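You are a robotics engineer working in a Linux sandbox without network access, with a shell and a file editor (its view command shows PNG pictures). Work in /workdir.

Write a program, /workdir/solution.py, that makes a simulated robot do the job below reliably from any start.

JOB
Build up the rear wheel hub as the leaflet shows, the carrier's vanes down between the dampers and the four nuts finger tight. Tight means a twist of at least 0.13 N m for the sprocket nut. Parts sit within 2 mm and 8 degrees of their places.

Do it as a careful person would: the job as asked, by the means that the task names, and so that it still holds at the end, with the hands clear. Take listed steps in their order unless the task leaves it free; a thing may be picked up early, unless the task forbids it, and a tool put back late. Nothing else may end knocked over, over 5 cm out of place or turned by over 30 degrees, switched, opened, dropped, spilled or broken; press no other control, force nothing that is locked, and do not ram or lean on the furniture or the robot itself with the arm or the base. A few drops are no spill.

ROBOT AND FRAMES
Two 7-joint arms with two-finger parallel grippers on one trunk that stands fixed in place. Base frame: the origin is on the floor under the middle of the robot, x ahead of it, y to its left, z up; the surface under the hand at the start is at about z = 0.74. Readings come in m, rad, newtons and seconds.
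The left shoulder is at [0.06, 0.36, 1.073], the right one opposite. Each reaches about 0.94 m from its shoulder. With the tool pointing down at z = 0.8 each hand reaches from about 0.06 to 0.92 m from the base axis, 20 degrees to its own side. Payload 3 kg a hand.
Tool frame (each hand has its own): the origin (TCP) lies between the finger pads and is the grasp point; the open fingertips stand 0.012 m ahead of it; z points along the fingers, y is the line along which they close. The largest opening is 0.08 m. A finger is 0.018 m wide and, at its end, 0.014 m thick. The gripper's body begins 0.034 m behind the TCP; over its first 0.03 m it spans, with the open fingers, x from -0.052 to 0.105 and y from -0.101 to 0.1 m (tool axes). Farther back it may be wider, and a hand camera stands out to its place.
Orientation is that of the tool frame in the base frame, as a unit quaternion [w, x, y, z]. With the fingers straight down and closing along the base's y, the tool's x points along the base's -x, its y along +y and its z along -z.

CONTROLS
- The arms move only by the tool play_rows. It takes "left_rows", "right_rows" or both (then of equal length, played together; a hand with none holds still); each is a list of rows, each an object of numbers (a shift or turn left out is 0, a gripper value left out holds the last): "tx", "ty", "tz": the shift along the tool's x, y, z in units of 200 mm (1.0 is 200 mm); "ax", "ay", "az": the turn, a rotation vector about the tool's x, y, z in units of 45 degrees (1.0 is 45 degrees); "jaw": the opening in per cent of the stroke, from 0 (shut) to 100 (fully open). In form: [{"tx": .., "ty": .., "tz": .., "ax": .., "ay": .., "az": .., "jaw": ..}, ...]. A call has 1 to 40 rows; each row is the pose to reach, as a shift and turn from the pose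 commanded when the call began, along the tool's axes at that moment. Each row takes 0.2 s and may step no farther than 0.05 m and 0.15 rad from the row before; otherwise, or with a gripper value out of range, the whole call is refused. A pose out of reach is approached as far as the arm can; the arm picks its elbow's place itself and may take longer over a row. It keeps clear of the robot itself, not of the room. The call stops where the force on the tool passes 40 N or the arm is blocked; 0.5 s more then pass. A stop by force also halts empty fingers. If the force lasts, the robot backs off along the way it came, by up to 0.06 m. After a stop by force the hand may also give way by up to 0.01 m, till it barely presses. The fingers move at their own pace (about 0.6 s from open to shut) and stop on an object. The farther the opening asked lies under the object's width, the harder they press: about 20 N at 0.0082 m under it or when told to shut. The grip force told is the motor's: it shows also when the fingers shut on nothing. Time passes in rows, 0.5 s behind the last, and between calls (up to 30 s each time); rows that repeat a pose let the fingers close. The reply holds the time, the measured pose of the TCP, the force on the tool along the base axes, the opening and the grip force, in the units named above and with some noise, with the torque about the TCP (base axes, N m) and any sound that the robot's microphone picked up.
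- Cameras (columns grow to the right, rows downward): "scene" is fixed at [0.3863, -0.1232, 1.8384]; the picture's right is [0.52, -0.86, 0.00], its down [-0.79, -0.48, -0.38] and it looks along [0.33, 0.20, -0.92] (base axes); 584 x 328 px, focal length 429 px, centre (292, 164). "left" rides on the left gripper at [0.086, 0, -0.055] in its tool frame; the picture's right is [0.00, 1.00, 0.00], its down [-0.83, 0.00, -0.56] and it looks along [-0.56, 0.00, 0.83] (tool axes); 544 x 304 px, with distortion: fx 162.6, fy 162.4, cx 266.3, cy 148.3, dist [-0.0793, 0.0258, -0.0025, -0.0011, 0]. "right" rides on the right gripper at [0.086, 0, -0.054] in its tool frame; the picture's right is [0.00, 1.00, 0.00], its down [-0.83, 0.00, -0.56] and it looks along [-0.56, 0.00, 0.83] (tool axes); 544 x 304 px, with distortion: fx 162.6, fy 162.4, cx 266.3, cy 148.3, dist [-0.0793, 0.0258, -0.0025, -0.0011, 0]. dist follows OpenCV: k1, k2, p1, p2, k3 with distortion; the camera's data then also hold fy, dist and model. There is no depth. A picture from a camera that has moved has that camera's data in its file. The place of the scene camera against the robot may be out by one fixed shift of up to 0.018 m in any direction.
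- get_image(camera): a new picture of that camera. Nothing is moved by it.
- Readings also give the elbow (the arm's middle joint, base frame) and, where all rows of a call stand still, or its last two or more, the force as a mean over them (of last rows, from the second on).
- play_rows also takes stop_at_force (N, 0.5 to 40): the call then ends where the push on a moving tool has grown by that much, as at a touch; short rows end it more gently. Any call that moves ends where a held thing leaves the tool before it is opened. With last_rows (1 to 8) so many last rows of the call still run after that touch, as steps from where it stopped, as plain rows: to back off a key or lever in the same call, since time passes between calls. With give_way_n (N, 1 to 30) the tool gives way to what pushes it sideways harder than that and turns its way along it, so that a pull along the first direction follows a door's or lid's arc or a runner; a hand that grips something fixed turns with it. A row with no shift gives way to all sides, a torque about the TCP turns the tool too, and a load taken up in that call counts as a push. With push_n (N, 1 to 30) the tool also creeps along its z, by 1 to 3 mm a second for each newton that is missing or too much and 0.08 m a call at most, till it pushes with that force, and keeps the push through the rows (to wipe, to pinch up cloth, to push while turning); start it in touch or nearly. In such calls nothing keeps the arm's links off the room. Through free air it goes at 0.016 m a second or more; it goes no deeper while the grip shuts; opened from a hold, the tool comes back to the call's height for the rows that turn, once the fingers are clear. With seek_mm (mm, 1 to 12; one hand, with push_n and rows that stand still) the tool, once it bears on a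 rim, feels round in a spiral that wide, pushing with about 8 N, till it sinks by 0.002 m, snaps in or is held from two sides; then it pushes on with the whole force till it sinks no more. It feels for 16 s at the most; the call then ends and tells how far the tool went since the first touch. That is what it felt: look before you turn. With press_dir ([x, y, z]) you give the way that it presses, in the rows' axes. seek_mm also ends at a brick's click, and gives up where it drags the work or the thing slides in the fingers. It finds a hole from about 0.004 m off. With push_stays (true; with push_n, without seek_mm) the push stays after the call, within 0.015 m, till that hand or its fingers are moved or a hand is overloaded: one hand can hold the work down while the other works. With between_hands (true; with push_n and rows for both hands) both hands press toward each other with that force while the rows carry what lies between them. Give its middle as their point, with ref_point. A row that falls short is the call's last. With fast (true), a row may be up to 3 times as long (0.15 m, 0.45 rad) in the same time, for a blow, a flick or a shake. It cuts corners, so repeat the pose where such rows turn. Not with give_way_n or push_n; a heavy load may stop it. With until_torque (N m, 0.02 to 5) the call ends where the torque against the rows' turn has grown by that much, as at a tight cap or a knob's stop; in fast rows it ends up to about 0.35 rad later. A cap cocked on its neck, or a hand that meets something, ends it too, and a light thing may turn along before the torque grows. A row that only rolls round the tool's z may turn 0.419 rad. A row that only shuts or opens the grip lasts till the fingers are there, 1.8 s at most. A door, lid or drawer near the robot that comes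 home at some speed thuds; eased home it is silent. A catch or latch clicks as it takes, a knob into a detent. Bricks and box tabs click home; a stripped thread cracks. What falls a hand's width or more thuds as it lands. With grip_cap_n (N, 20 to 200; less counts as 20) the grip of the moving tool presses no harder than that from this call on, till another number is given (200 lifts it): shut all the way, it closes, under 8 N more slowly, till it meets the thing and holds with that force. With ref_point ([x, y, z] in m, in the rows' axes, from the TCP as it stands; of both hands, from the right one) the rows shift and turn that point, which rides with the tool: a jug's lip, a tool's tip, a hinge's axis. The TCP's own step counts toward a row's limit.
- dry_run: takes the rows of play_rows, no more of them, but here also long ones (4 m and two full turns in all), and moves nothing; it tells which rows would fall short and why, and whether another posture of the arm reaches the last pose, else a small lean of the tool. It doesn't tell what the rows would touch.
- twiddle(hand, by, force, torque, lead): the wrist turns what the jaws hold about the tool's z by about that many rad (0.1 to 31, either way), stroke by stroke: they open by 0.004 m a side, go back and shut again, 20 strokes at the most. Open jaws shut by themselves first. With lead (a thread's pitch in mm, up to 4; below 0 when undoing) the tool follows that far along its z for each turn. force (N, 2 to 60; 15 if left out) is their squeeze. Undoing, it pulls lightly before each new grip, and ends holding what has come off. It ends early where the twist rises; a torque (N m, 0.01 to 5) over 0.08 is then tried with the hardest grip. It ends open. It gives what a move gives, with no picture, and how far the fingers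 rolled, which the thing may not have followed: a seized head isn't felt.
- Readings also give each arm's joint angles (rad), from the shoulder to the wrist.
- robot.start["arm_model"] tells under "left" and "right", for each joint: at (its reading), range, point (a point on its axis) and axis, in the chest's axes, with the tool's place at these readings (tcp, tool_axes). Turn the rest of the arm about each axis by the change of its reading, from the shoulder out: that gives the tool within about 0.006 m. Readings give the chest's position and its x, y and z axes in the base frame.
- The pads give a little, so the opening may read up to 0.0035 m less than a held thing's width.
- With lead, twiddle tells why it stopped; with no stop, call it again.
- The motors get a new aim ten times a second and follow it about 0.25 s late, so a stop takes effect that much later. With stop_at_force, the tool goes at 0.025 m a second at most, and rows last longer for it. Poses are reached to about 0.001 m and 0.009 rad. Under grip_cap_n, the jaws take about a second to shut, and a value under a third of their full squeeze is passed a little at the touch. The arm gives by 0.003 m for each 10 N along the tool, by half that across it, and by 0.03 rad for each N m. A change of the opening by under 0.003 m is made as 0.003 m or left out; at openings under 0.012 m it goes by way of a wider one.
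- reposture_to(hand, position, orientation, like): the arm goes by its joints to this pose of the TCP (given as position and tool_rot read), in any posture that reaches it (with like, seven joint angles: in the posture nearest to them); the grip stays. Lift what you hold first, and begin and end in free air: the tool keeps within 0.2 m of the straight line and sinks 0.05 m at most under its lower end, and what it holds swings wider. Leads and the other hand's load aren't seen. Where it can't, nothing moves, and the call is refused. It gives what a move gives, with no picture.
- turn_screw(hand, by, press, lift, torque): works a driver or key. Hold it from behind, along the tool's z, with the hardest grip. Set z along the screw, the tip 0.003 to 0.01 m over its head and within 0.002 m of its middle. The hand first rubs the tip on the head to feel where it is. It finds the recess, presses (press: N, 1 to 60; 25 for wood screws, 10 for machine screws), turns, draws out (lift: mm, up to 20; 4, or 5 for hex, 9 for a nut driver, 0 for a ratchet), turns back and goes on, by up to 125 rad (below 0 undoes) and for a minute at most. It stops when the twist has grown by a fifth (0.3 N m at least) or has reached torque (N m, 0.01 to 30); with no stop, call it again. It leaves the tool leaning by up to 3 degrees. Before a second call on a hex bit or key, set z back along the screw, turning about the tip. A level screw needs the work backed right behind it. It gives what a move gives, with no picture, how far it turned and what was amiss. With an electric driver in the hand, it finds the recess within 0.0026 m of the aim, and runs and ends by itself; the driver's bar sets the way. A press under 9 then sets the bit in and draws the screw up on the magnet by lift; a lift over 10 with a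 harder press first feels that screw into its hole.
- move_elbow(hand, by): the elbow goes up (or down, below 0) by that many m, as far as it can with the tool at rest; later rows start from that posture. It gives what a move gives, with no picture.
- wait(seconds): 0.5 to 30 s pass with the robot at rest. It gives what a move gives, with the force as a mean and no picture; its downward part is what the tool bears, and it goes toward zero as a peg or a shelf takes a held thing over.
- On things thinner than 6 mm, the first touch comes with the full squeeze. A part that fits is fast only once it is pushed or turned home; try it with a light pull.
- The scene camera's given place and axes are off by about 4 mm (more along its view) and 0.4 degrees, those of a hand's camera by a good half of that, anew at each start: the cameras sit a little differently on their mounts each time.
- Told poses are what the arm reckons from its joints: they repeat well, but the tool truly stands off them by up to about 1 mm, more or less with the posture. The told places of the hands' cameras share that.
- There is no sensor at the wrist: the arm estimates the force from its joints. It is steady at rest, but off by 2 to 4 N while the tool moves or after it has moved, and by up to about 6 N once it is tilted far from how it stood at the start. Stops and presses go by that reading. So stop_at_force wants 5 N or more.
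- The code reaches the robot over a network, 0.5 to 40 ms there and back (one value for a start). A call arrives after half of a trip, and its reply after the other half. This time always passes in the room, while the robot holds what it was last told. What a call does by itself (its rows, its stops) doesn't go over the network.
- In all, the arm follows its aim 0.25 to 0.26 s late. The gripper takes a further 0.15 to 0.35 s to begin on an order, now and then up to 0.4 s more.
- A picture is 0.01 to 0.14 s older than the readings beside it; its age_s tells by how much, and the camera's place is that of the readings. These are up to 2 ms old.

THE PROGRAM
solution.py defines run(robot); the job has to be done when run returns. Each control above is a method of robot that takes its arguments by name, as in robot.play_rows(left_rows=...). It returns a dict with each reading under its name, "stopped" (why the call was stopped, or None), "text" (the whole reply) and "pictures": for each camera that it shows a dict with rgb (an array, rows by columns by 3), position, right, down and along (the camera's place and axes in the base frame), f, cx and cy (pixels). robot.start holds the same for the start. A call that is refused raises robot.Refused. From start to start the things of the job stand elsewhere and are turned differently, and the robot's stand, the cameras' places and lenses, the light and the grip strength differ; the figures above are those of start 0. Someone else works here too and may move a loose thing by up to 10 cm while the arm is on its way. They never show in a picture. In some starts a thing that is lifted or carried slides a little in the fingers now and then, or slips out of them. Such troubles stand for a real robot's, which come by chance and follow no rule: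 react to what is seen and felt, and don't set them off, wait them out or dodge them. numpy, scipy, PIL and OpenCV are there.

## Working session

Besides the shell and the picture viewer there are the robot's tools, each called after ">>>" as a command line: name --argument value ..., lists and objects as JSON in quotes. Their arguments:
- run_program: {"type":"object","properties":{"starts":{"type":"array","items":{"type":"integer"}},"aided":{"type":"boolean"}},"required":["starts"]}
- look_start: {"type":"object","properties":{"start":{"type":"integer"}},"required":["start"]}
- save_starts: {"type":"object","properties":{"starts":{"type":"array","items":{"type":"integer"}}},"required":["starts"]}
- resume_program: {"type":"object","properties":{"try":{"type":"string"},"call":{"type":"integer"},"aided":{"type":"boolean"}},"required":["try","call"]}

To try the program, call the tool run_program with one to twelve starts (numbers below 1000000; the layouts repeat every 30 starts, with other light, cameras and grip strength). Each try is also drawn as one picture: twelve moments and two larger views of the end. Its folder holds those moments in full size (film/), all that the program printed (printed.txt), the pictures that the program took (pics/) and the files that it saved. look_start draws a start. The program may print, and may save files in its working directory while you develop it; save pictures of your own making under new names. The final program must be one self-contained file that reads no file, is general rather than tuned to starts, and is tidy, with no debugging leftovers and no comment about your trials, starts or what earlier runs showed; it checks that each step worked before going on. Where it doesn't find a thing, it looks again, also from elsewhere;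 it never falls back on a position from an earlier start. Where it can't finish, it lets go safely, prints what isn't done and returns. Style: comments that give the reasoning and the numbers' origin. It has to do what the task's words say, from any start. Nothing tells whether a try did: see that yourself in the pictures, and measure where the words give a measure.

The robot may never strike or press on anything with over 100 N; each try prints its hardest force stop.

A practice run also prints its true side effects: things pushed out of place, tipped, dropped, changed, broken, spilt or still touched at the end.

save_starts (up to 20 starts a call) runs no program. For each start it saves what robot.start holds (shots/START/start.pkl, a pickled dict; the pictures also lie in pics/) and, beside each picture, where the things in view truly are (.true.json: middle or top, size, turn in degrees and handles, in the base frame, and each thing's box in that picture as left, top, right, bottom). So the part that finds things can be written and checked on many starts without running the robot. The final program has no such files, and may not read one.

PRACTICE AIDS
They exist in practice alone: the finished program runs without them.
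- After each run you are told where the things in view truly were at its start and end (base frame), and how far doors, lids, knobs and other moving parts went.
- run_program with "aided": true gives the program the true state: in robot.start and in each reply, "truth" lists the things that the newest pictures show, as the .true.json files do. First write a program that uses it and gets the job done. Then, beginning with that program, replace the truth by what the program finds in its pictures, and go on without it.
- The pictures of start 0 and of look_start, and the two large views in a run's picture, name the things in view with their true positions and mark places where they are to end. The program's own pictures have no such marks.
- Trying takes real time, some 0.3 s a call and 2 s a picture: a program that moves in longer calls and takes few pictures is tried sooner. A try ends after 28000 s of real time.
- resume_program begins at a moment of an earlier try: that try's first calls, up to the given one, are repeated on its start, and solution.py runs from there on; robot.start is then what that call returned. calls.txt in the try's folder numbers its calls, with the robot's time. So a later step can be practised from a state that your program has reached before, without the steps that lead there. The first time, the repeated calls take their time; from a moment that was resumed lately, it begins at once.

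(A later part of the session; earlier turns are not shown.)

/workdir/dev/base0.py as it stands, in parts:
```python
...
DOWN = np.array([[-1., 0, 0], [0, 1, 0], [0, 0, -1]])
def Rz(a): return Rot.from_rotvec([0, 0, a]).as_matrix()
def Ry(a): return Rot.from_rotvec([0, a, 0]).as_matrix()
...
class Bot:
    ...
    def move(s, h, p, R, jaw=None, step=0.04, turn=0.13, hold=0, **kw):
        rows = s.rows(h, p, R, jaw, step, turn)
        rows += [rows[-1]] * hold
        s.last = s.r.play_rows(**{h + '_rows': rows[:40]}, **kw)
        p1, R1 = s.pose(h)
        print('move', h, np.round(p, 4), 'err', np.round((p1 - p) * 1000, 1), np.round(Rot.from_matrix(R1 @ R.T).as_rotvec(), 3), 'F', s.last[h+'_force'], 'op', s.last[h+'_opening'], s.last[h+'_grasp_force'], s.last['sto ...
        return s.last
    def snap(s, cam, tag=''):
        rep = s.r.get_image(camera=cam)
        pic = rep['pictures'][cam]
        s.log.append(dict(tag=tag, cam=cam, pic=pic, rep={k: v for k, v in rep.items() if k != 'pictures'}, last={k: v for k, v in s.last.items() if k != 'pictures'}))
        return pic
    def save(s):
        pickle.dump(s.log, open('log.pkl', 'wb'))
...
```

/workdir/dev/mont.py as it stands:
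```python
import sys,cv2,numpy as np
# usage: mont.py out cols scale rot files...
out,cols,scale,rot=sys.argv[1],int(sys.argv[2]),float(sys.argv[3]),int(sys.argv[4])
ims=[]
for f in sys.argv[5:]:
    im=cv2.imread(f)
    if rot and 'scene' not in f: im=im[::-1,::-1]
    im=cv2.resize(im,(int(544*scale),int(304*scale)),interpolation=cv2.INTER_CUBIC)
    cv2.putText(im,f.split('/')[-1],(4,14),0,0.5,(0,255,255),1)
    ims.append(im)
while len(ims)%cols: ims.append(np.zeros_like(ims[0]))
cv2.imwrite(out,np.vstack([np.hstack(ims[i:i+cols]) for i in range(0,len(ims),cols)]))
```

View /workdir/tmp/a.png

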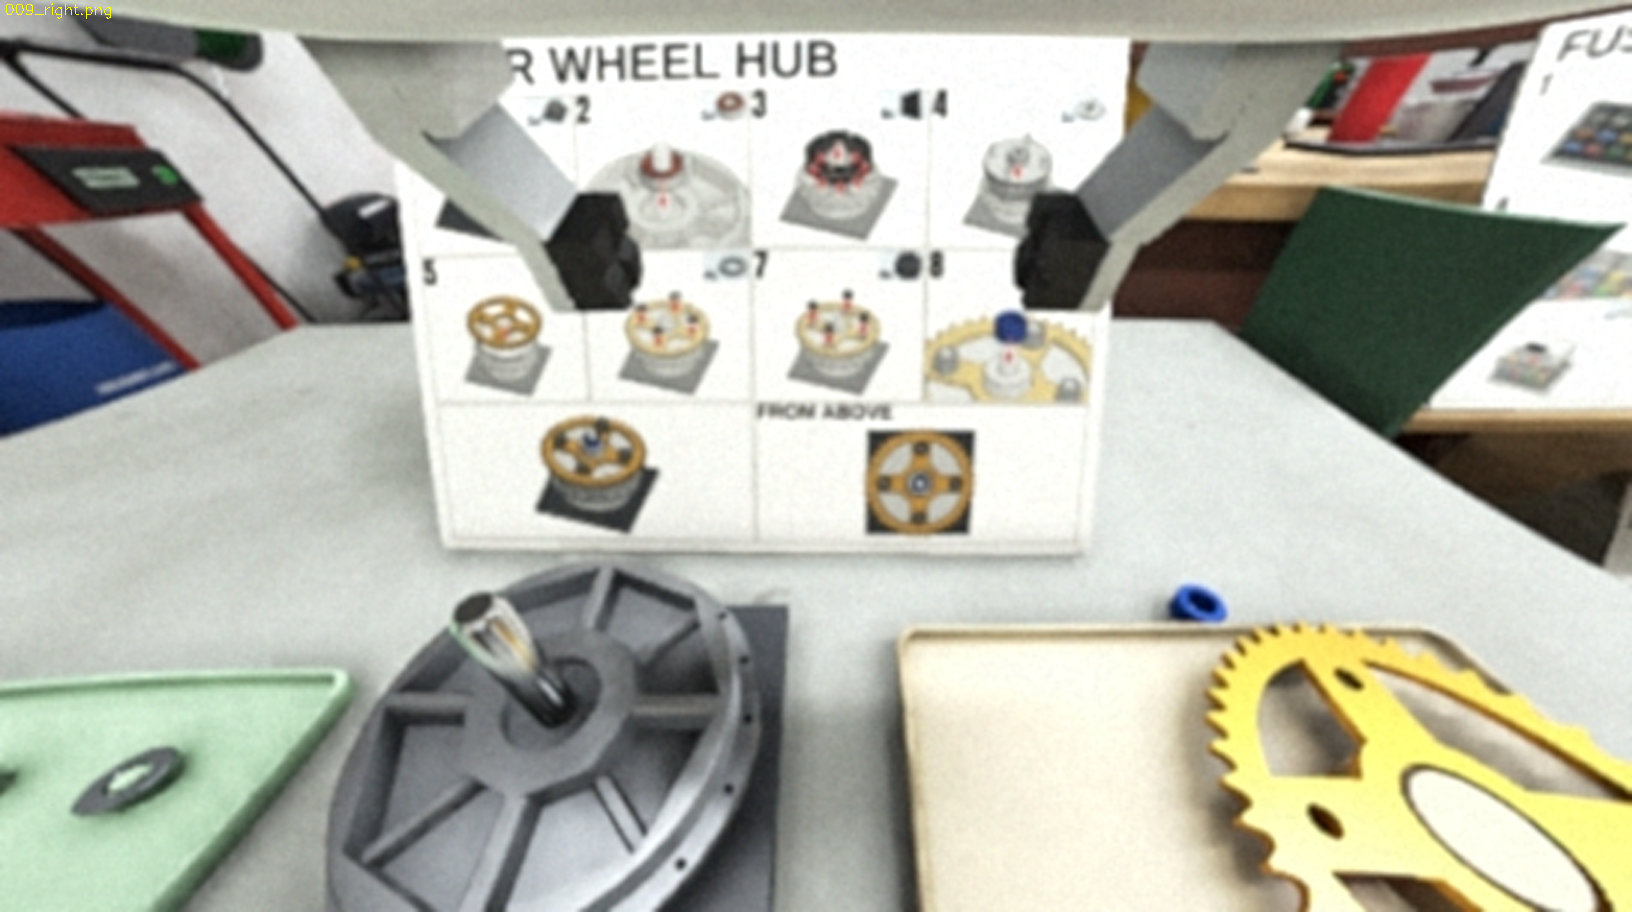

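View /workdir/tmp/b.png

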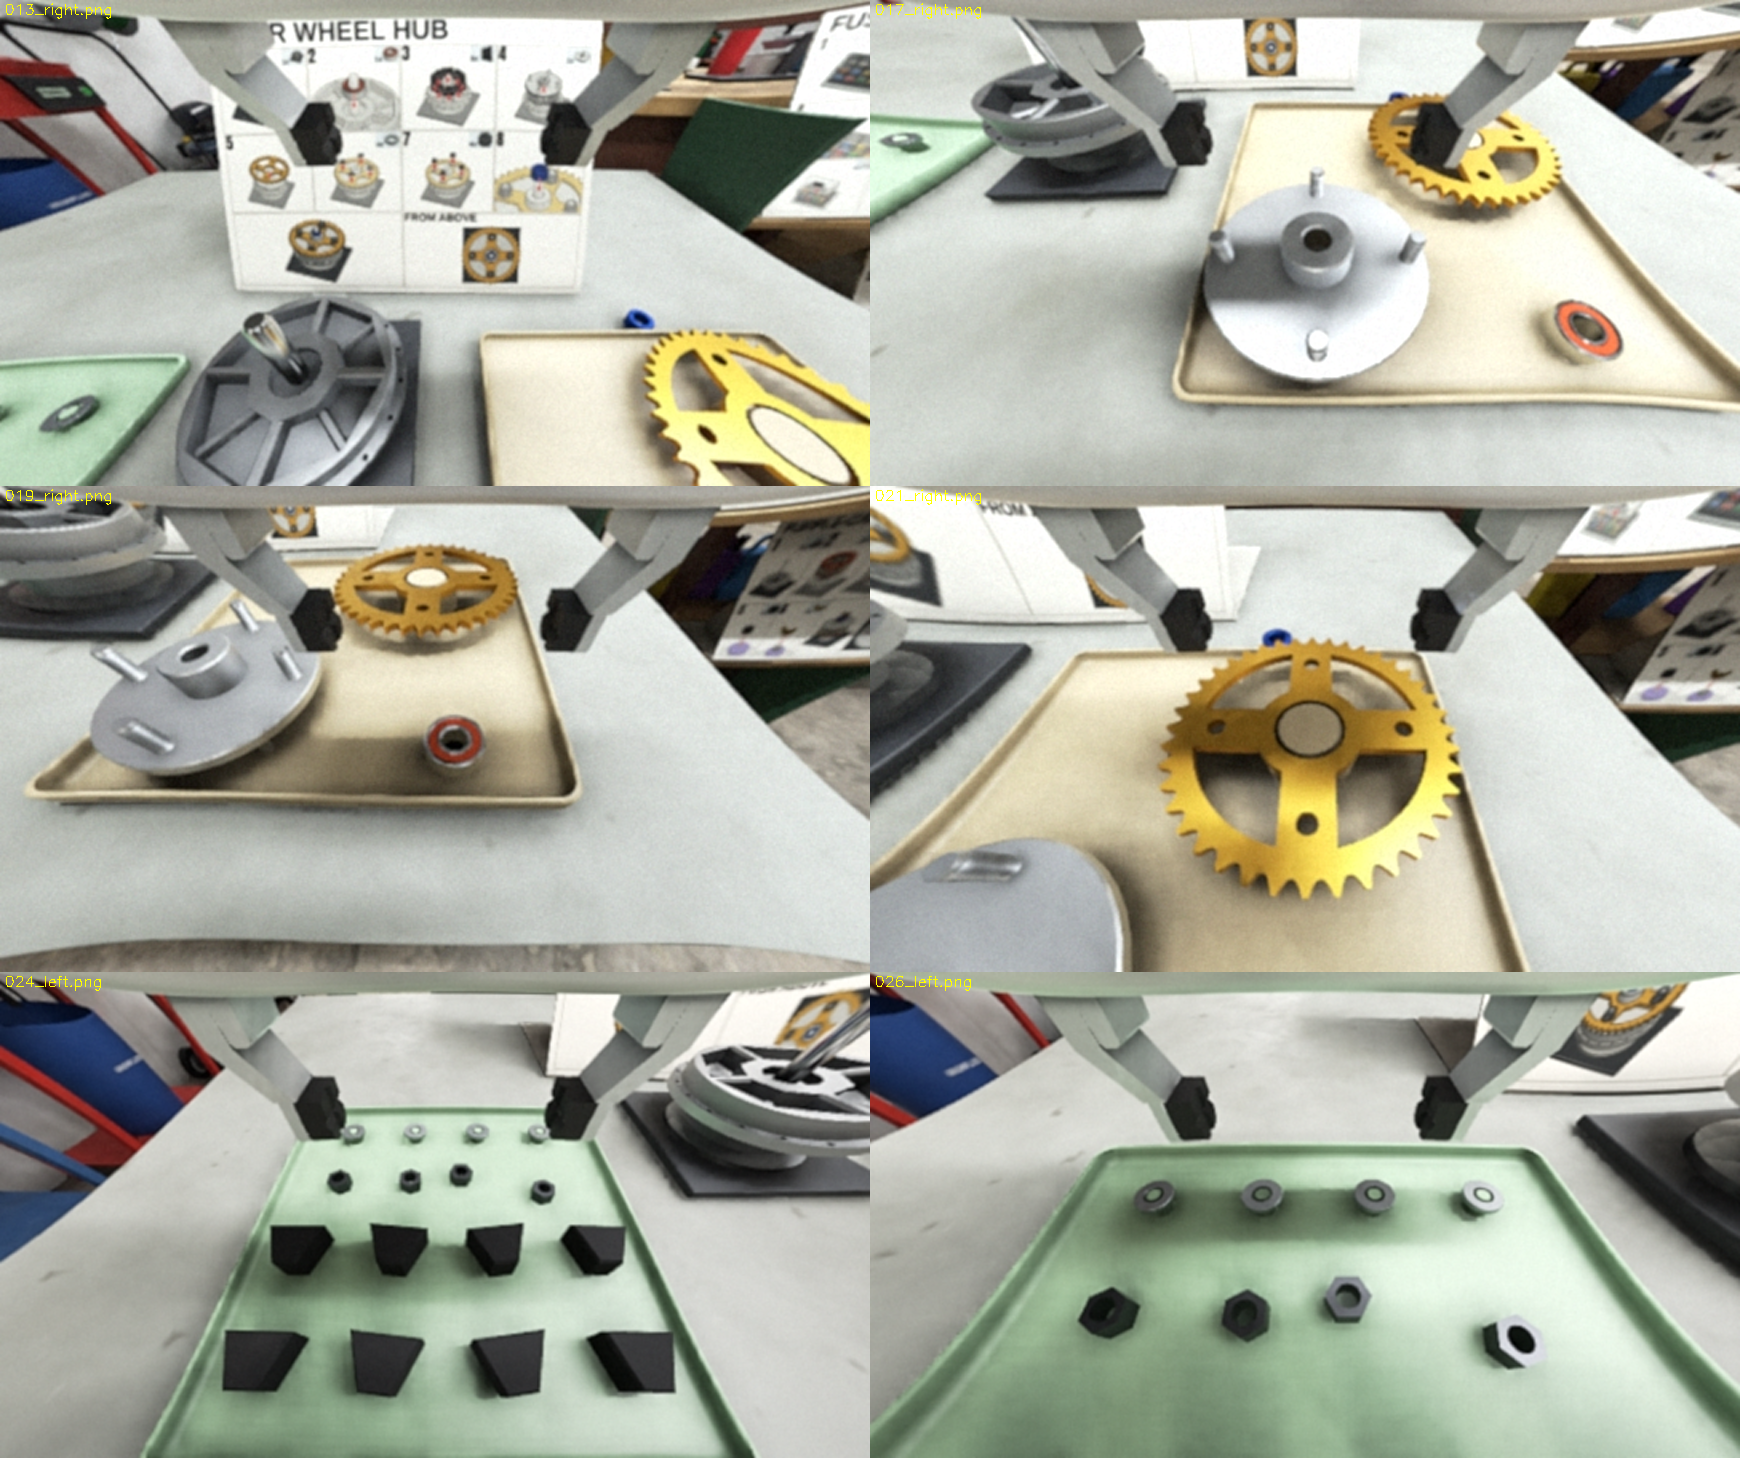

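```bash
cd /workdir; cat > dev/kin.py <<'EOF'
import pickle, numpy as np
from scipy.spatial.transform import Rotation as Rot
def qR(q): return Rot.from_quat([q[1], q[2], q[3], q[0]]).as_matrix()
for s in range(30):
    d=pickle.load(open(f'shots/{s}/start.pkl','rb'))
    out=f'{s:2d} chest {d["chest position"]} '
    for h in ['left','right']:
        p=np.array(d[h+'_position']);R=qR(d[h+'_tool_rot']);c=d['pictures'][h]
        out+=f'| {h[0]} p={np.round(p,2)} cam={np.round(R.T@(c["position"]-p)*1000,1)} al={np.round(R.T@c["along"],3)} f={c["f"]} {c["cx"]} {c["cy"]} {c["dist"][:2]} {c["model"]} {c["rgb"].shape[:2]}'
    print(out)
EOF
python3 dev/kin.py
```

```text
 0 chest [0.0001, 0.0002, 1.0729] | l p=[0.45 0.39 1.1 ] cam=[ 85.8   0.1 -53.4] al=[-0.562  0.001  0.827] f=162.6 266.3 148.3 [-0.0793  0.0258] radial (304, 544)| r p=[ 0.61 -0.09  1.15] cam=[ 85.1   0.6 -55.2] al=[-0.562  0.001  0.828] f=162.6 266.3 148.3 [-0.0793  0.0258] radial (304, 544)
 1 chest [-0.0, 0.0001, 1.0731] | l p=[0.53 0.28 1.13] cam=[ 85.9  -0.2 -53.5] al=[-0.563  0.     0.827] f=162.6 266.3 148.3 [-0.0793  0.0258] radial (304, 544)| r p=[ 0.41 -0.06  1.09] cam=[ 85.8   0.7 -55.7] al=[-0.563 -0.001  0.826] f=162.6 266.3 148.3 [-0.0793  0.0258] radial (304, 544)
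 2 chest [0.0001, 0.0001, 1.0731] | l p=[0.41 0.31 1.11] cam=[ 85.8  -0.2 -53.5] al=[-0.563 -0.001  0.826] f=162.6 266.3 148.3 [-0.0793  0.0258] radial (304, 544)| r p=[ 0.64 -0.2   1.08] cam=[ 86.    0.2 -55.4] al=[-0.562  0.     0.827] f=162.6 266.3 148.3 [-0.0793  0.0258] radial (304, 544)
 3 chest [-0.0, -0.0, 1.073] | l p=[0.5  0.24 1.15] cam=[ 85.4   0.2 -53.4] al=[-0.56   0.     0.828] f=162.6 266.3 148.3 [-0.0793  0.0258] radial (304, 544)| r p=[ 0.52 -0.21  1.09] cam=[ 86.1  -0.9 -55.2] al=[-0.561  0.     0.828] f=162.6 266.3 148.3 [-0.0793  0.0258] radial (304, 544)
 4 chest [-0.0, 0.0001, 1.0732] | l p=[0.6  0.32 1.13] cam=[ 85.9  -0.3 -53. ] al=[-0.562  0.001  0.827] f=162.6 266.3 148.3 [-0.0793  0.0258] radial (304, 544)| r p=[ 0.57 -0.18  1.06] cam=[ 85.6   0.7 -55.6] al=[-0.562  0.     0.827] f=162.6 266.3 148.3 [-0.0793  0.0258] radial (304, 544)
 5 chest [-0.0001, 0.0002, 1.073] | l p=[0.6  0.27 1.07] cam=[ 85.8   0.2 -53.4] al=[-0.564 -0.     0.826] f=162.6 266.3 148.3 [-0.0793  0.0258] radial (304, 544)| r p=[ 0.62 -0.28  1.08] cam=[ 85.1   0.2 -55.4] al=[-0.564 -0.     0.826] f=162.6 266.3 148.3 [-0.0793  0.0258] radial (304, 544)
 6 chest [-0.0, 0.0, 1.073] | l p=[0.6  0.28 1.05] cam=[ 85.5  -0.2 -53.6] al=[-0.561  0.001  0.828] f=162.6 266.3 148.3 [-0.0793  0.0258] radial (304, 544)| r p=[ 0.6  -0.2   1.12] cam=[ 86.6  -0.1 -55.7] al=[-0.561 -0.001  0.828] f=162.6 266.3 148.3 [-0.0793  0.0258] radial (304, 544)
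 7 chest [0.0001, -0.0001, 1.0732] | l p=[0.54 0.25 1.15] cam=[ 85.3   0.  -53.5] al=[-0.563  0.001  0.826] f=162.6 266.3 148.3 [-0.0793  0.0258] radial (304, 544)| r p=[ 0.67 -0.15  1.1 ] cam=[ 86.2  -0.6 -55.2] al=[-0.563  0.001  0.827] f=162.6 266.3 148.3 [-0.0793  0.0258] radial (304, 544)
 8 chest [0.0002, 0.0001, 1.0731] | l p=[0.59 0.18 1.13] cam=[ 86.2   0.  -53.2] al=[-0.563  0.001  0.826] f=162.6 266.3 148.3 [-0.0793  0.0258] radial (304, 544)| r p=[ 0.62 -0.25  1.11] cam=[ 85.7   0.7 -56. ] al=[-0.561  0.001  0.828] f=162.6 266.3 148.3 [-0.0793  0.0258] radial (304, 544)
 9 chest [0.0001, -0.0001, 1.0731] | l p=[0.54 0.25 1.05] cam=[ 85.4  -0.1 -53.1] al=[-0.562 -0.002  0.827] f=162.6 266.3 148.3 [-0.0793  0.0258] radial (304, 544)| r p=[ 0.59 -0.28  1.08] cam=[ 85.9  -0.5 -55.7] al=[-0.562 -0.001  0.827] f=162.6 266.3 148.3 [-0.0793  0.0258] radial (304, 544)
10 chest [-0.0001, -0.0001, 1.073] | l p=[0.5  0.31 1.1 ] cam=[ 85.5  -0.3 -53.4] al=[-0.563  0.     0.826] f=162.6 266.3 148.3 [-0.0793  0.0258] radial (304, 544)| r p=[ 0.63 -0.17  1.06] cam=[ 86.2  -0.7 -55.7] al=[-0.562  0.     0.827] f=162.6 266.3 148.3 [-0.0793  0.0258] radial (304, 544)
11 chest [-0.0, 0.0001, 1.0731] | l p=[0.63 0.29 1.13] cam=[ 86.   -0.1 -53.3] al=[-0.563  0.     0.826] f=162.6 266.3 148.3 [-0.0793  0.0258] radial (304, 544)| r p=[ 0.49 -0.18  1.11] cam=[ 85.3   0.5 -55.3] al=[-0.562  0.001  0.827] f=162.6 266.3 148.3 [-0.0793  0.0258] radial (304, 544)
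12 chest [0.0, -0.0002, 1.0731] | l p=[0.5  0.26 1.08] cam=[ 85.7  -0.1 -53.5] al=[-0.563 -0.     0.826] f=162.6 266.3 148.3 [-0.0793  0.0258] radial (304, 544)| r p=[ 0.54 -0.19  1.07] cam=[ 85.6   0.5 -55.2] al=[-0.564  0.     0.826] f=162.6 266.3 148.3 [-0.0793  0.0258] radial (304, 544)
13 chest [-0.0002, 0.0, 1.073] | l p=[0.55 0.29 1.1 ] cam=[ 85.3   0.1 -53.3] al=[-0.562  0.001  0.827] f=162.6 266.3 148.3 [-0.0793  0.0258] radial (304, 544)| r p=[ 0.62 -0.29  1.1 ] cam=[ 85.1  -0.7 -55.6] al=[-0.563  0.001  0.827] f=162.6 266.3 148.3 [-0.0793  0.0258] radial (304, 544)
14 chest [0.0001, -0.0, 1.073] | l p=[0.59 0.33 1.14] cam=[ 85.5   0.4 -53.2] al=[-0.562 -0.     0.827] f=162.6 266.3 148.3 [-0.0793  0.0258] radial (304, 544)| r p=[ 0.51 -0.16  1.06] cam=[ 85.4  -0.7 -55.9] al=[-0.562  0.001  0.827] f=162.6 266.3 148.3 [-0.0793  0.0258] radial (304, 544)
15 chest [-0.0001, -0.0, 1.0731] | l p=[0.5  0.2  1.09] cam=[ 85.3   0.2 -53.5] al=[-0.562  0.     0.827] f=162.6 266.3 148.3 [-0.0793  0.0258] radial (304, 544)| r p=[ 0.61 -0.17  1.14] cam=[ 85.8  -1.1 -55.7] al=[-0.562  0.001  0.827] f=162.6 266.3 148.3 [-0.0793  0.0258] radial (304, 544)
16 chest [-0.0001, -0.0002, 1.073] | l p=[0.51 0.23 1.14] cam=[ 85.8   0.3 -52.8] al=[-0.563 -0.     0.827] f=162.6 266.3 148.3 [-0.0793  0.0258] radial (304, 544)| r p=[ 0.54 -0.23  1.16] cam=[ 84.6   0.4 -56. ] al=[-0.562 -0.     0.827] f=162.6 266.3 148.3 [-0.0793  0.0258] radial (304, 544)
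17 chest [0.0002, -0.0001, 1.0732] | l p=[0.56 0.31 1.15] cam=[ 86.   -0.1 -53.4] al=[-0.561 -0.001  0.828] f=162.6 266.3 148.3 [-0.0793  0.0258] radial (304, 544)| r p=[ 0.6  -0.16  1.1 ] cam=[ 85.6   1.  -55.9] al=[-0.562 -0.002  0.827] f=162.6 266.3 148.3 [-0.0793  0.0258] radial (304, 544)
18 chest [0.0001, -0.0, 1.073] | l p=[0.49 0.33 1.11] cam=[ 85.7   0.  -53.5] al=[-0.562  0.001  0.827] f=162.6 266.3 148.3 [-0.0793  0.0258] radial (304, 544)| r p=[ 0.51 -0.2   1.06] cam=[ 86.4   0.1 -55.7] al=[-0.561  0.002  0.828] f=162.6 266.3 148.3 [-0.0793  0.0258] radial (304, 544)
19 chest [-0.0001, 0.0001, 1.073] | l p=[0.49 0.3  1.13] cam=[ 85.7  -0.1 -53.6] al=[-0.561  0.001  0.828] f=162.6 266.3 148.3 [-0.0793  0.0258] radial (304, 544)| r p=[ 0.66 -0.18  1.11] cam=[ 86.4   0.6 -55.4] al=[-0.562  0.001  0.827] f=162.6 266.3 148.3 [-0.0793  0.0258] radial (304, 544)
20 chest [-0.0001, 0.0, 1.0731] | l p=[0.61 0.28 1.12] cam=[ 86.2   0.1 -53.1] al=[-0.563  0.001  0.826] f=162.6 266.3 148.3 [-0.0793  0.0258] radial (304, 544)| r p=[ 0.55 -0.26  1.06] cam=[ 85.3   0.7 -55.5] al=[-0.563  0.001  0.827] f=162.6 266.3 148.3 [-0.0793  0.0258] radial (304, 544)
21 chest [-0.0001, -0.0001, 1.0731] | l p=[0.62 0.31 1.15] cam=[ 86.1  -0.1 -53.3] al=[-0.561 -0.001  0.828] f=162.6 266.3 148.3 [-0.0793  0.0258] radial (304, 544)| r p=[ 0.57 -0.11  1.07] cam=[ 86.2   0.5 -55.5] al=[-0.561 -0.     0.828] f=162.6 266.3 148.3 [-0.0793  0.0258] radial (304, 544)
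22 chest [0.0001, 0.0001, 1.0732] | l p=[0.57 0.23 1.12] cam=[ 85.2  -0.4 -53.1] al=[-0.563  0.001  0.826] f=162.6 266.3 148.3 [-0.0793  0.0258] radial (304, 544)| r p=[ 0.56 -0.3   1.16] cam=[ 86.9  -0.3 -55.6] al=[-0.563  0.001  0.827] f=162.6 266.3 148.3 [-0.0793  0.0258] radial (304, 544)
23 chest [0.0001, -0.0002, 1.073] | l p=[0.61 0.32 1.13] cam=[ 85.5  -0.2 -53.6] al=[-0.561  0.001  0.828] f=162.6 266.3 148.3 [-0.0793  0.0258] radial (304, 544)| r p=[ 0.52 -0.22  1.08] cam=[ 86.4  -0.4 -55.8] al=[-0.561  0.001  0.828] f=162.6 266.3 148.3 [-0.0793  0.0258] radial (304, 544)
24 chest [0.0, -0.0001, 1.0728] | l p=[0.57 0.17 1.16] cam=[ 85.8   0.1 -53.5] al=[-0.562  0.     0.827] f=162.6 266.3 148.3 [-0.0793  0.0258] radial (304, 544)| r p=[ 0.47 -0.22  1.08] cam=[ 85.   -0.1 -55.5] al=[-0.562  0.     0.827] f=162.6 266.3 148.3 [-0.0793  0.0258] radial (304, 544)
25 chest [-0.0001, -0.0001, 1.073] | l p=[0.57 0.39 1.08] cam=[ 85.4  -0.4 -53.3] al=[-0.562  0.     0.827] f=162.6 266.3 148.3 [-0.0793  0.0258] radial (304, 544)| r p=[ 0.52 -0.14  1.09] cam=[ 86.6  -0.5 -55.2] al=[-0.562  0.     0.827] f=162.6 266.3 148.3 [-0.0793  0.0258] radial (304, 544)
26 chest [-0.0, 0.0001, 1.0731] | l p=[0.59 0.28 1.13] cam=[ 86.    0.3 -53.1] al=[-0.562 -0.001  0.827] f=162.6 266.3 148.3 [-0.0793  0.0258] radial (304, 544)| r p=[ 0.56 -0.27  1.08] cam=[ 84.6   0.7 -55.4] al=[-0.563 -0.002  0.827] f=162.6 266.3 148.3 [-0.0793  0.0258] radial (304, 544)
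27 chest [-0.0, 0.0001, 1.0729] | l p=[0.44 0.38 1.12] cam=[ 85.2  -0.1 -53.2] al=[-0.562  0.     0.827] f=162.6 266.3 148.3 [-0.0793  0.0258] radial (304, 544)| r p=[ 0.65 -0.16  1.13] cam=[ 85.6  -1.1 -55.5] al=[-0.563  0.     0.827] f=162.6 266.3 148.3 [-0.0793  0.0258] radial (304, 544)
28 chest [-0.0, 0.0001, 1.0731] | l p=[0.6  0.25 1.08] cam=[ 85.6   0.  -53.4] al=[-0.562  0.     0.827] f=162.6 266.3 148.3 [-0.0793  0.0258] radial (304, 544)| r p=[ 0.51 -0.24  1.08] cam=[ 86.6  -0.  -55.5] al=[-0.562  0.     0.827] f=162.6 266.3 148.3 [-0.0793  0.0258] radial (304, 544)
29 chest [0.0001, -0.0, 1.073] | l p=[0.55 0.41 1.06] cam=[ 85.2   0.2 -53.4] al=[-0.563 -0.001  0.826] f=162.6 266.3 148.3 [-0.0793  0.0258] radial (304, 544)| r p=[ 0.56 -0.06  1.14] cam=[ 85.8  -0.9 -55.7] al=[-0.563 -0.001  0.826] f=162.6 266.3 148.3 [-0.0793  0.0258] radial (304, 544)
```

```bash
cd /workdir; cat > dev/t1.py <<'EOF'
import pickle, numpy as np
from scipy.spatial.transform import Rotation as Rot
def qR(q): return Rot.from_quat([q[1], q[2], q[3], q[0]]).as_matrix()
log=pickle.load(open('runs/004_start0/log.pkl','rb'))
for e in log:
    h=e['cam']
    if h=='scene': continue
    d=e['last'];c=e['pic']
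    p=np.array(d[h+'_position']);R=qR(d[h+'_tool_rot'])
    print(h,p,np.round(R.T@(c["position"]-p)*1000,1),np.round(R.T@c["along"],4),np.round(R.T@c["right"],4),d[h+'_joint angles'],d[h+'_tool_rot'])
EOF
python3 dev/t1.py
cat dev/base0.py > solution.py; cat >> solution.py <<'EOF'
def run(robot):
    b = Bot(robot)
    b.move('right', [0.5, -0.3, 1.0], DOWN)
    H = np.array([0.833, 0.059, 0.80])
    b.move('left', [0.70, 0.10, 0.98], DOWN)
    b.snap('left')
    b.move('left', [0.78, 0.059, 0.91], DOWN, hold=1)
    b.snap('left')
    b.move('left', [0.72, 0.059, 0.86], DOWN, hold=1)
    b.snap('left')
    b.move('left', [0.71, 0.059, 0.80], Ry(-0.5) @ DOWN, hold=1)
    b.snap('left')
    b.move('left', [0.71, 0.059, 0.92], DOWN, hold=1)
    b.move('left', [0.80, 0.13, 0.90], Rz(-1.0) @ DOWN, hold=1)
    b.snap('left')
    b.move('left', [0.83, 0.14, 0.89], Rz(-1.57) @ DOWN, hold=1)
    b.snap('left')
    b.move('left', [0.83, 0.10, 0.90], Rz(-1.57) @ Ry(0.1) @ DOWN, hold=1)
    b.snap('left')
    # leaflet close
    b.move('left', [0.75, 0.2, 0.98], DOWN, hold=1)
    for y in (0.16, 0.06):
        b.move('left', [0.93, y, 0.93], Ry(-0.8) @ DOWN, hold=1)
        b.snap('left')
    b.move('left', [0.75, 0.2, 0.98], DOWN, hold=1)
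    b.move('left', [0.55, 0.35, 0.98], DOWN, hold=1)
    b.move('right', [0.75, -0.1, 0.98], Ry(-0.3) @ DOWN, hold=1)
    for y in (-0.03, -0.1):
        b.move('right', [0.93, y, 0.93], Ry(-0.8) @ DOWN, hold=1)
        b.snap('right')
    b.save()
EOF
```

```text
right [0.7196 0.0599 1.0496] [ 85.2   1.  -55.3] [-0.5613  0.0011  0.8277] [-1.0e-04  1.0e+00 -1.4e-03] [0.531, 0.986, 0.101, 0.599, -0.084, 1.56, 0.588] [0.0, 0.0, 1.0, 0.0]
right [0.7596 0.0591 1.0204] [ 85.    0.4 -55.2] [-0.5608  0.0019  0.8279] [ 2.0e-04  1.0e+00 -2.1e-03] [0.546, 1.11, 0.031, 0.475, -0.093, 1.445, 0.567] [0.064, 0.001, 0.998, 0.002]
right [0.7624 0.0584 1.0181] [ 85.1   0.6 -55.6] [-0.5606  0.0021  0.8282] [ 3.0e-04  1.0e+00 -2.4e-03] [0.546, 1.115, 0.026, 0.475, -0.098, 1.433, 0.565] [0.07, 0.001, 0.998, 0.0]
right [ 0.8542 -0.0447  0.9584] [ 85.3   0.5 -54.9] [-0.5629  0.0021  0.8265] [-1.0e-04  1.0e+00 -2.5e-03] [0.422, 1.234, -0.087, 0.461, -0.023, 1.192, 0.405] [0.137, -0.002, 0.991, 0.002]
right [ 0.8535 -0.0436  0.9582] [ 85.4   1.  -55.6] [-0.5625  0.001   0.8268] [-0.      1.     -0.0011] [0.422, 1.246, -0.087, 0.438, -0.023, 1.204, 0.407] [0.137, -0.002, 0.991, 0.002]
right [ 0.8527 -0.0426  0.9569] [ 85.2   0.5 -55.4] [-0.5615  0.0022  0.8274] [-3.0e-04  1.0e+00 -2.8e-03] [0.424, 1.248, -0.087, 0.435, -0.024, 1.204, 0.408] [0.137, -0.002, 0.991, 0.001]
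right [ 0.6798 -0.1491  0.8494] [ 85.5   0.6 -55.6] [-0.5609  0.0023  0.8279] [ 7.0e-04  1.0e+00 -2.4e-03] [0.389, 0.607, -0.066, 1.798, 0.058, 0.738, 0.295] [0.0, 0.002, 1.0, 0.0]
right [ 0.6404 -0.3     0.8292] [ 85.3   0.4 -55.5] [-0.5616  0.001   0.8275] [ 5.e-04  1.e+00 -9.e-04] [0.194, 0.482, -0.089, 2.093, 0.084, 0.571, 0.038] [0.0, -0.003, 1.0, 0.002]
right [ 0.8057 -0.2846  0.8403] [ 84.8   0.7 -55.4] [-0.5619  0.0013  0.8272] [-6.e-04  1.e+00 -2.e-03] [0.155, 0.916, -0.079, 1.267, 0.077, 0.965, 0.059] [-0.002, -0.003, 1.0, 0.0]
left [0.7002 0.3454 0.8606] [ 85.5  -0.5 -53.7] [-0.5636  0.0029  0.826 ] [ 7.e-04  1.e+00 -3.e-03] [-0.035, 0.553, 0.061, 1.859, -0.045, 0.737, 0.051] [-0.003, 0.001, 1.0, -0.001]
left [0.8205 0.3448 0.8102] [ 86.   -0.2 -53.8] [-0.5611  0.0024  0.8277] [ 0.0012  1.     -0.0021] [-0.012, 1.005, 0.049, 1.187, -0.051, 0.944, 0.042] [0.004, 0.001, 1.0, 0.0]
```

>>> run_program --starts '[0]'

```text
start 0: the program ran to its end; ended at 33 s after 28 calls; force stops 0; side effects: none; picture: runs/005_start0/film.png
truly, at the start (base frame, m): rear wheel hub middle [0.833, 0.059, 0.803], turned -89.0 degrees; wheel bearing middle [0.635, -0.308, 0.751], turned -4.0 degrees; rubber damper middle [0.627, 0.447, 0.756], turned 0.0 degrees; rubber damper middle [0.627, 0.379, 0.756], turned -6.0 degrees; rubber damper middle [0.627, 0.311, 0.756], turned 7.0 degrees; rubber damper middle [0.627, 0.243, 0.756], turned -2.0 degrees; rubber damper middle [0.695, 0.447, 0.756], turned 0.0 degrees; rubber damper middle [0.695, 0.379, 0.756], turned -6.0 degrees; rubber damper middle [0.695, 0.311, 0.756], turned 7.0 degrees; rubber damper middle [0.695, 0.243, 0.756], turned -2.0 degrees; sprocket carrier middle [0.676,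 -0.152, 0.767], turned -90.0 degrees; gold sprocket middle [0.805, -0.284, 0.767], turned -90.0 degrees; steel washer middle [0.825, 0.435, 0.753], turned -90.0 degrees; steel washer middle [0.825, 0.375, 0.753], turned -90.0 degrees; steel washer middle [0.825, 0.315, 0.753], turned -90.0 degrees; steel washer middle [0.825, 0.255, 0.753], turned -90.0 degrees
truly, at the end (base frame, m): rear wheel hub middle [0.833, 0.059, 0.803], turned -89.0 degrees; wheel bearing middle [0.635, -0.308, 0.751], turned -4.0 degrees; rubber damper middle [0.627, 0.379, 0.756], turned -6.0 degrees; rubber damper middle [0.627, 0.311, 0.756], turned 7.0 degrees; rubber damper middle [0.627, 0.243, 0.756], turned -2.0 degrees; rubber damper middle [0.695, 0.447, 0.756], turned 0.0 degrees; rubber damper middle [0.695, 0.379, 0.756], turned -6.0 degrees; rubber damper middle [0.695, 0.311, 0.756], turned 7.0 degrees; rubber damper middle [0.695, 0.243, 0.756], turned -2.0 degrees; sprocket carrier middle [0.676, -0.152, 0.767], turned -90.0 degrees; gold sprocket middle [0.805, -0.284, 0.767], turned -90.0 degrees; steel washer middle [0.825, 0.435, 0.753], turned -90.0 degrees; steel washer middle [0.825, 0.375, 0.753], turned -90.0 degrees; steel washer middle [0.825, 0.315, 0.753], turned -90.0 degrees; steel washer middle [0.825, 0.255, 0.753], turned -90.0 degrees; blue axle collar middle [0.912, -0.254, 0.747], turned -160.0 degrees
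move right [ 0.5 -0.3  1. ] err [-0.5 -0.5 -0.4] [ 0.004 -0.002  0.   ] F [-1.0, -0.5, 1.3] op 0.0799 0.0 None pics [] t 2.0
move left [0.7  0.1  0.98] err [ 0.1  0.4 -0.2] [0.002 0.004 0.   ] F [-0.9, -0.9, -0.3] op 0.0799 0.0 None pics [] t 4.7
move left [0.78  0.059 0.91 ] err [0.3 0.3 0. ] [-0.002 -0.004  0.   ] F [-0.8, 1.1, -1.2] op 0.0799 0.0 None pics [] t 6.0
move left [0.72  0.059 0.86 ] err [-0.1  0.   0.4] [0.    0.002 0.002] F [0.3, -0.4, 1.2] op 0.0799 0.0 None pics [] t 7.2
move left [0.71  0.059 0.8  ] err [ 0.7 -0.4 -0.7] [-0.002 -0.003 -0.   ] F [-0.5, -0.6, 0.6] op 0.0799 0.0 None pics [] t 8.8
move left [0.71  0.059 0.92 ] err [-0.2  0.3  0.3] [ 0.004  0.    -0.002] F [0.8, -0.2, 0.8] op 0.0799 0.1 None pics [] t 10.4
move left [0.8  0.13 0.9 ] err [ 0.  -0.1  0.2] [-0.003  0.004 -0.002] F [-0.2, -1.2, 0.2] op 0.0799 0.1 None pics [] t 12.7
move left [0.83 0.14 0.89] err [-0.2  0.1 -0.4] [-0.003 -0.     0.002] F [-0.3, -0.9, 0.4] op 0.0799 0.0 None pics [] t 14.5
move left [0.83 0.1  0.9 ] err [-1.8 23.6 -6.2] [-0.056 -0.002  0.002] F [-1.0, -0.9, -0.8] op 0.0799 0.0 None pics [] t 15.4
move left [0.75 0.2  0.98] err [-0.1  0.   0.4] [ 0.    -0.004  0.002] F [0.9, 0.2, -0.8] op 0.0799 0.1 None pics [] t 18.9
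move left [0.93 0.16 0.93] err [-0.2 -0.5 -0.5] [ 0.     0.003 -0.006] F [0.4, -1.2, -0.2] op 0.0799 0.0 None pics [] t 21.0
move left [0.93 0.06 0.93] err [ 0.9 -0.5  0.9] [-0.002 -0.004  0.004] F [1.2, -1.1, 1.1] op 0.0799 0.0 None pics [] t 22.4
move left [0.75 0.2  0.98] err [0.1 0.4 0. ] [0. 0. 0.] F [-0.4, -0.6, 0.8] op 0.0799 0.0 None pics [] t 24.8
move left [0.55 0.35 0.98] err [-0.4  0.5  0.1] [0. 0. 0.] F [1.1, -0.8, -0.7] op 0.0799 0.0 None pics [] t 27.0
move right [ 0.75 -0.1   0.98] err [-0.3  0.1 -0.6] [ 0.004  0.001 -0.001] F [-1.0, -0.4, -0.7] op 0.0799 0.1 None pics [] t 29.7
move right [ 0.93 -0.03  0.93] err [-10.4  -5.2   3.7] [-0.003  0.025 -0.003] F [0.8, -2.3, 0.6] op 0.0799 0.0 None pics [] t 31.6
move right [ 0.93 -0.1   0.93] err [-0.1  0.4 -0.7] [ 0.004  0.001 -0.   ] F [-0.2, -2.3, -0.6] op 0.0799 0.0 None pics [] t 32.8
```

```bash
cd /workdir; P=runs/005_start0/pics; ls $P/*.png; F=($(ls $P/*.png | grep -v 000_)); python3 dev/mont.py tmp/a.png 2 1.7 1 ${F[@]:1:6}; python3 dev/mont.py tmp/b.png 2 1.7 1 ${F[@]:7:4}
```

```text
runs/005_start0/pics/000_left.png
runs/005_start0/pics/000_right.png
runs/005_start0/pics/000_scene.png
runs/005_start0/pics/003_left.png
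runs/005_start0/pics/006_left.png
runs/005_start0/pics/008_left.png
runs/005_start0/pics/010_left.png
runs/005_start0/pics/014_left.png
runs/005_start0/pics/016_left.png
runs/005_start0/pics/018_left.png
runs/005_start0/pics/022_left.png
runs/005_start0/pics/024_left.png
runs/005_start0/pics/031_right.png
runs/005_start0/pics/033_right.png
```

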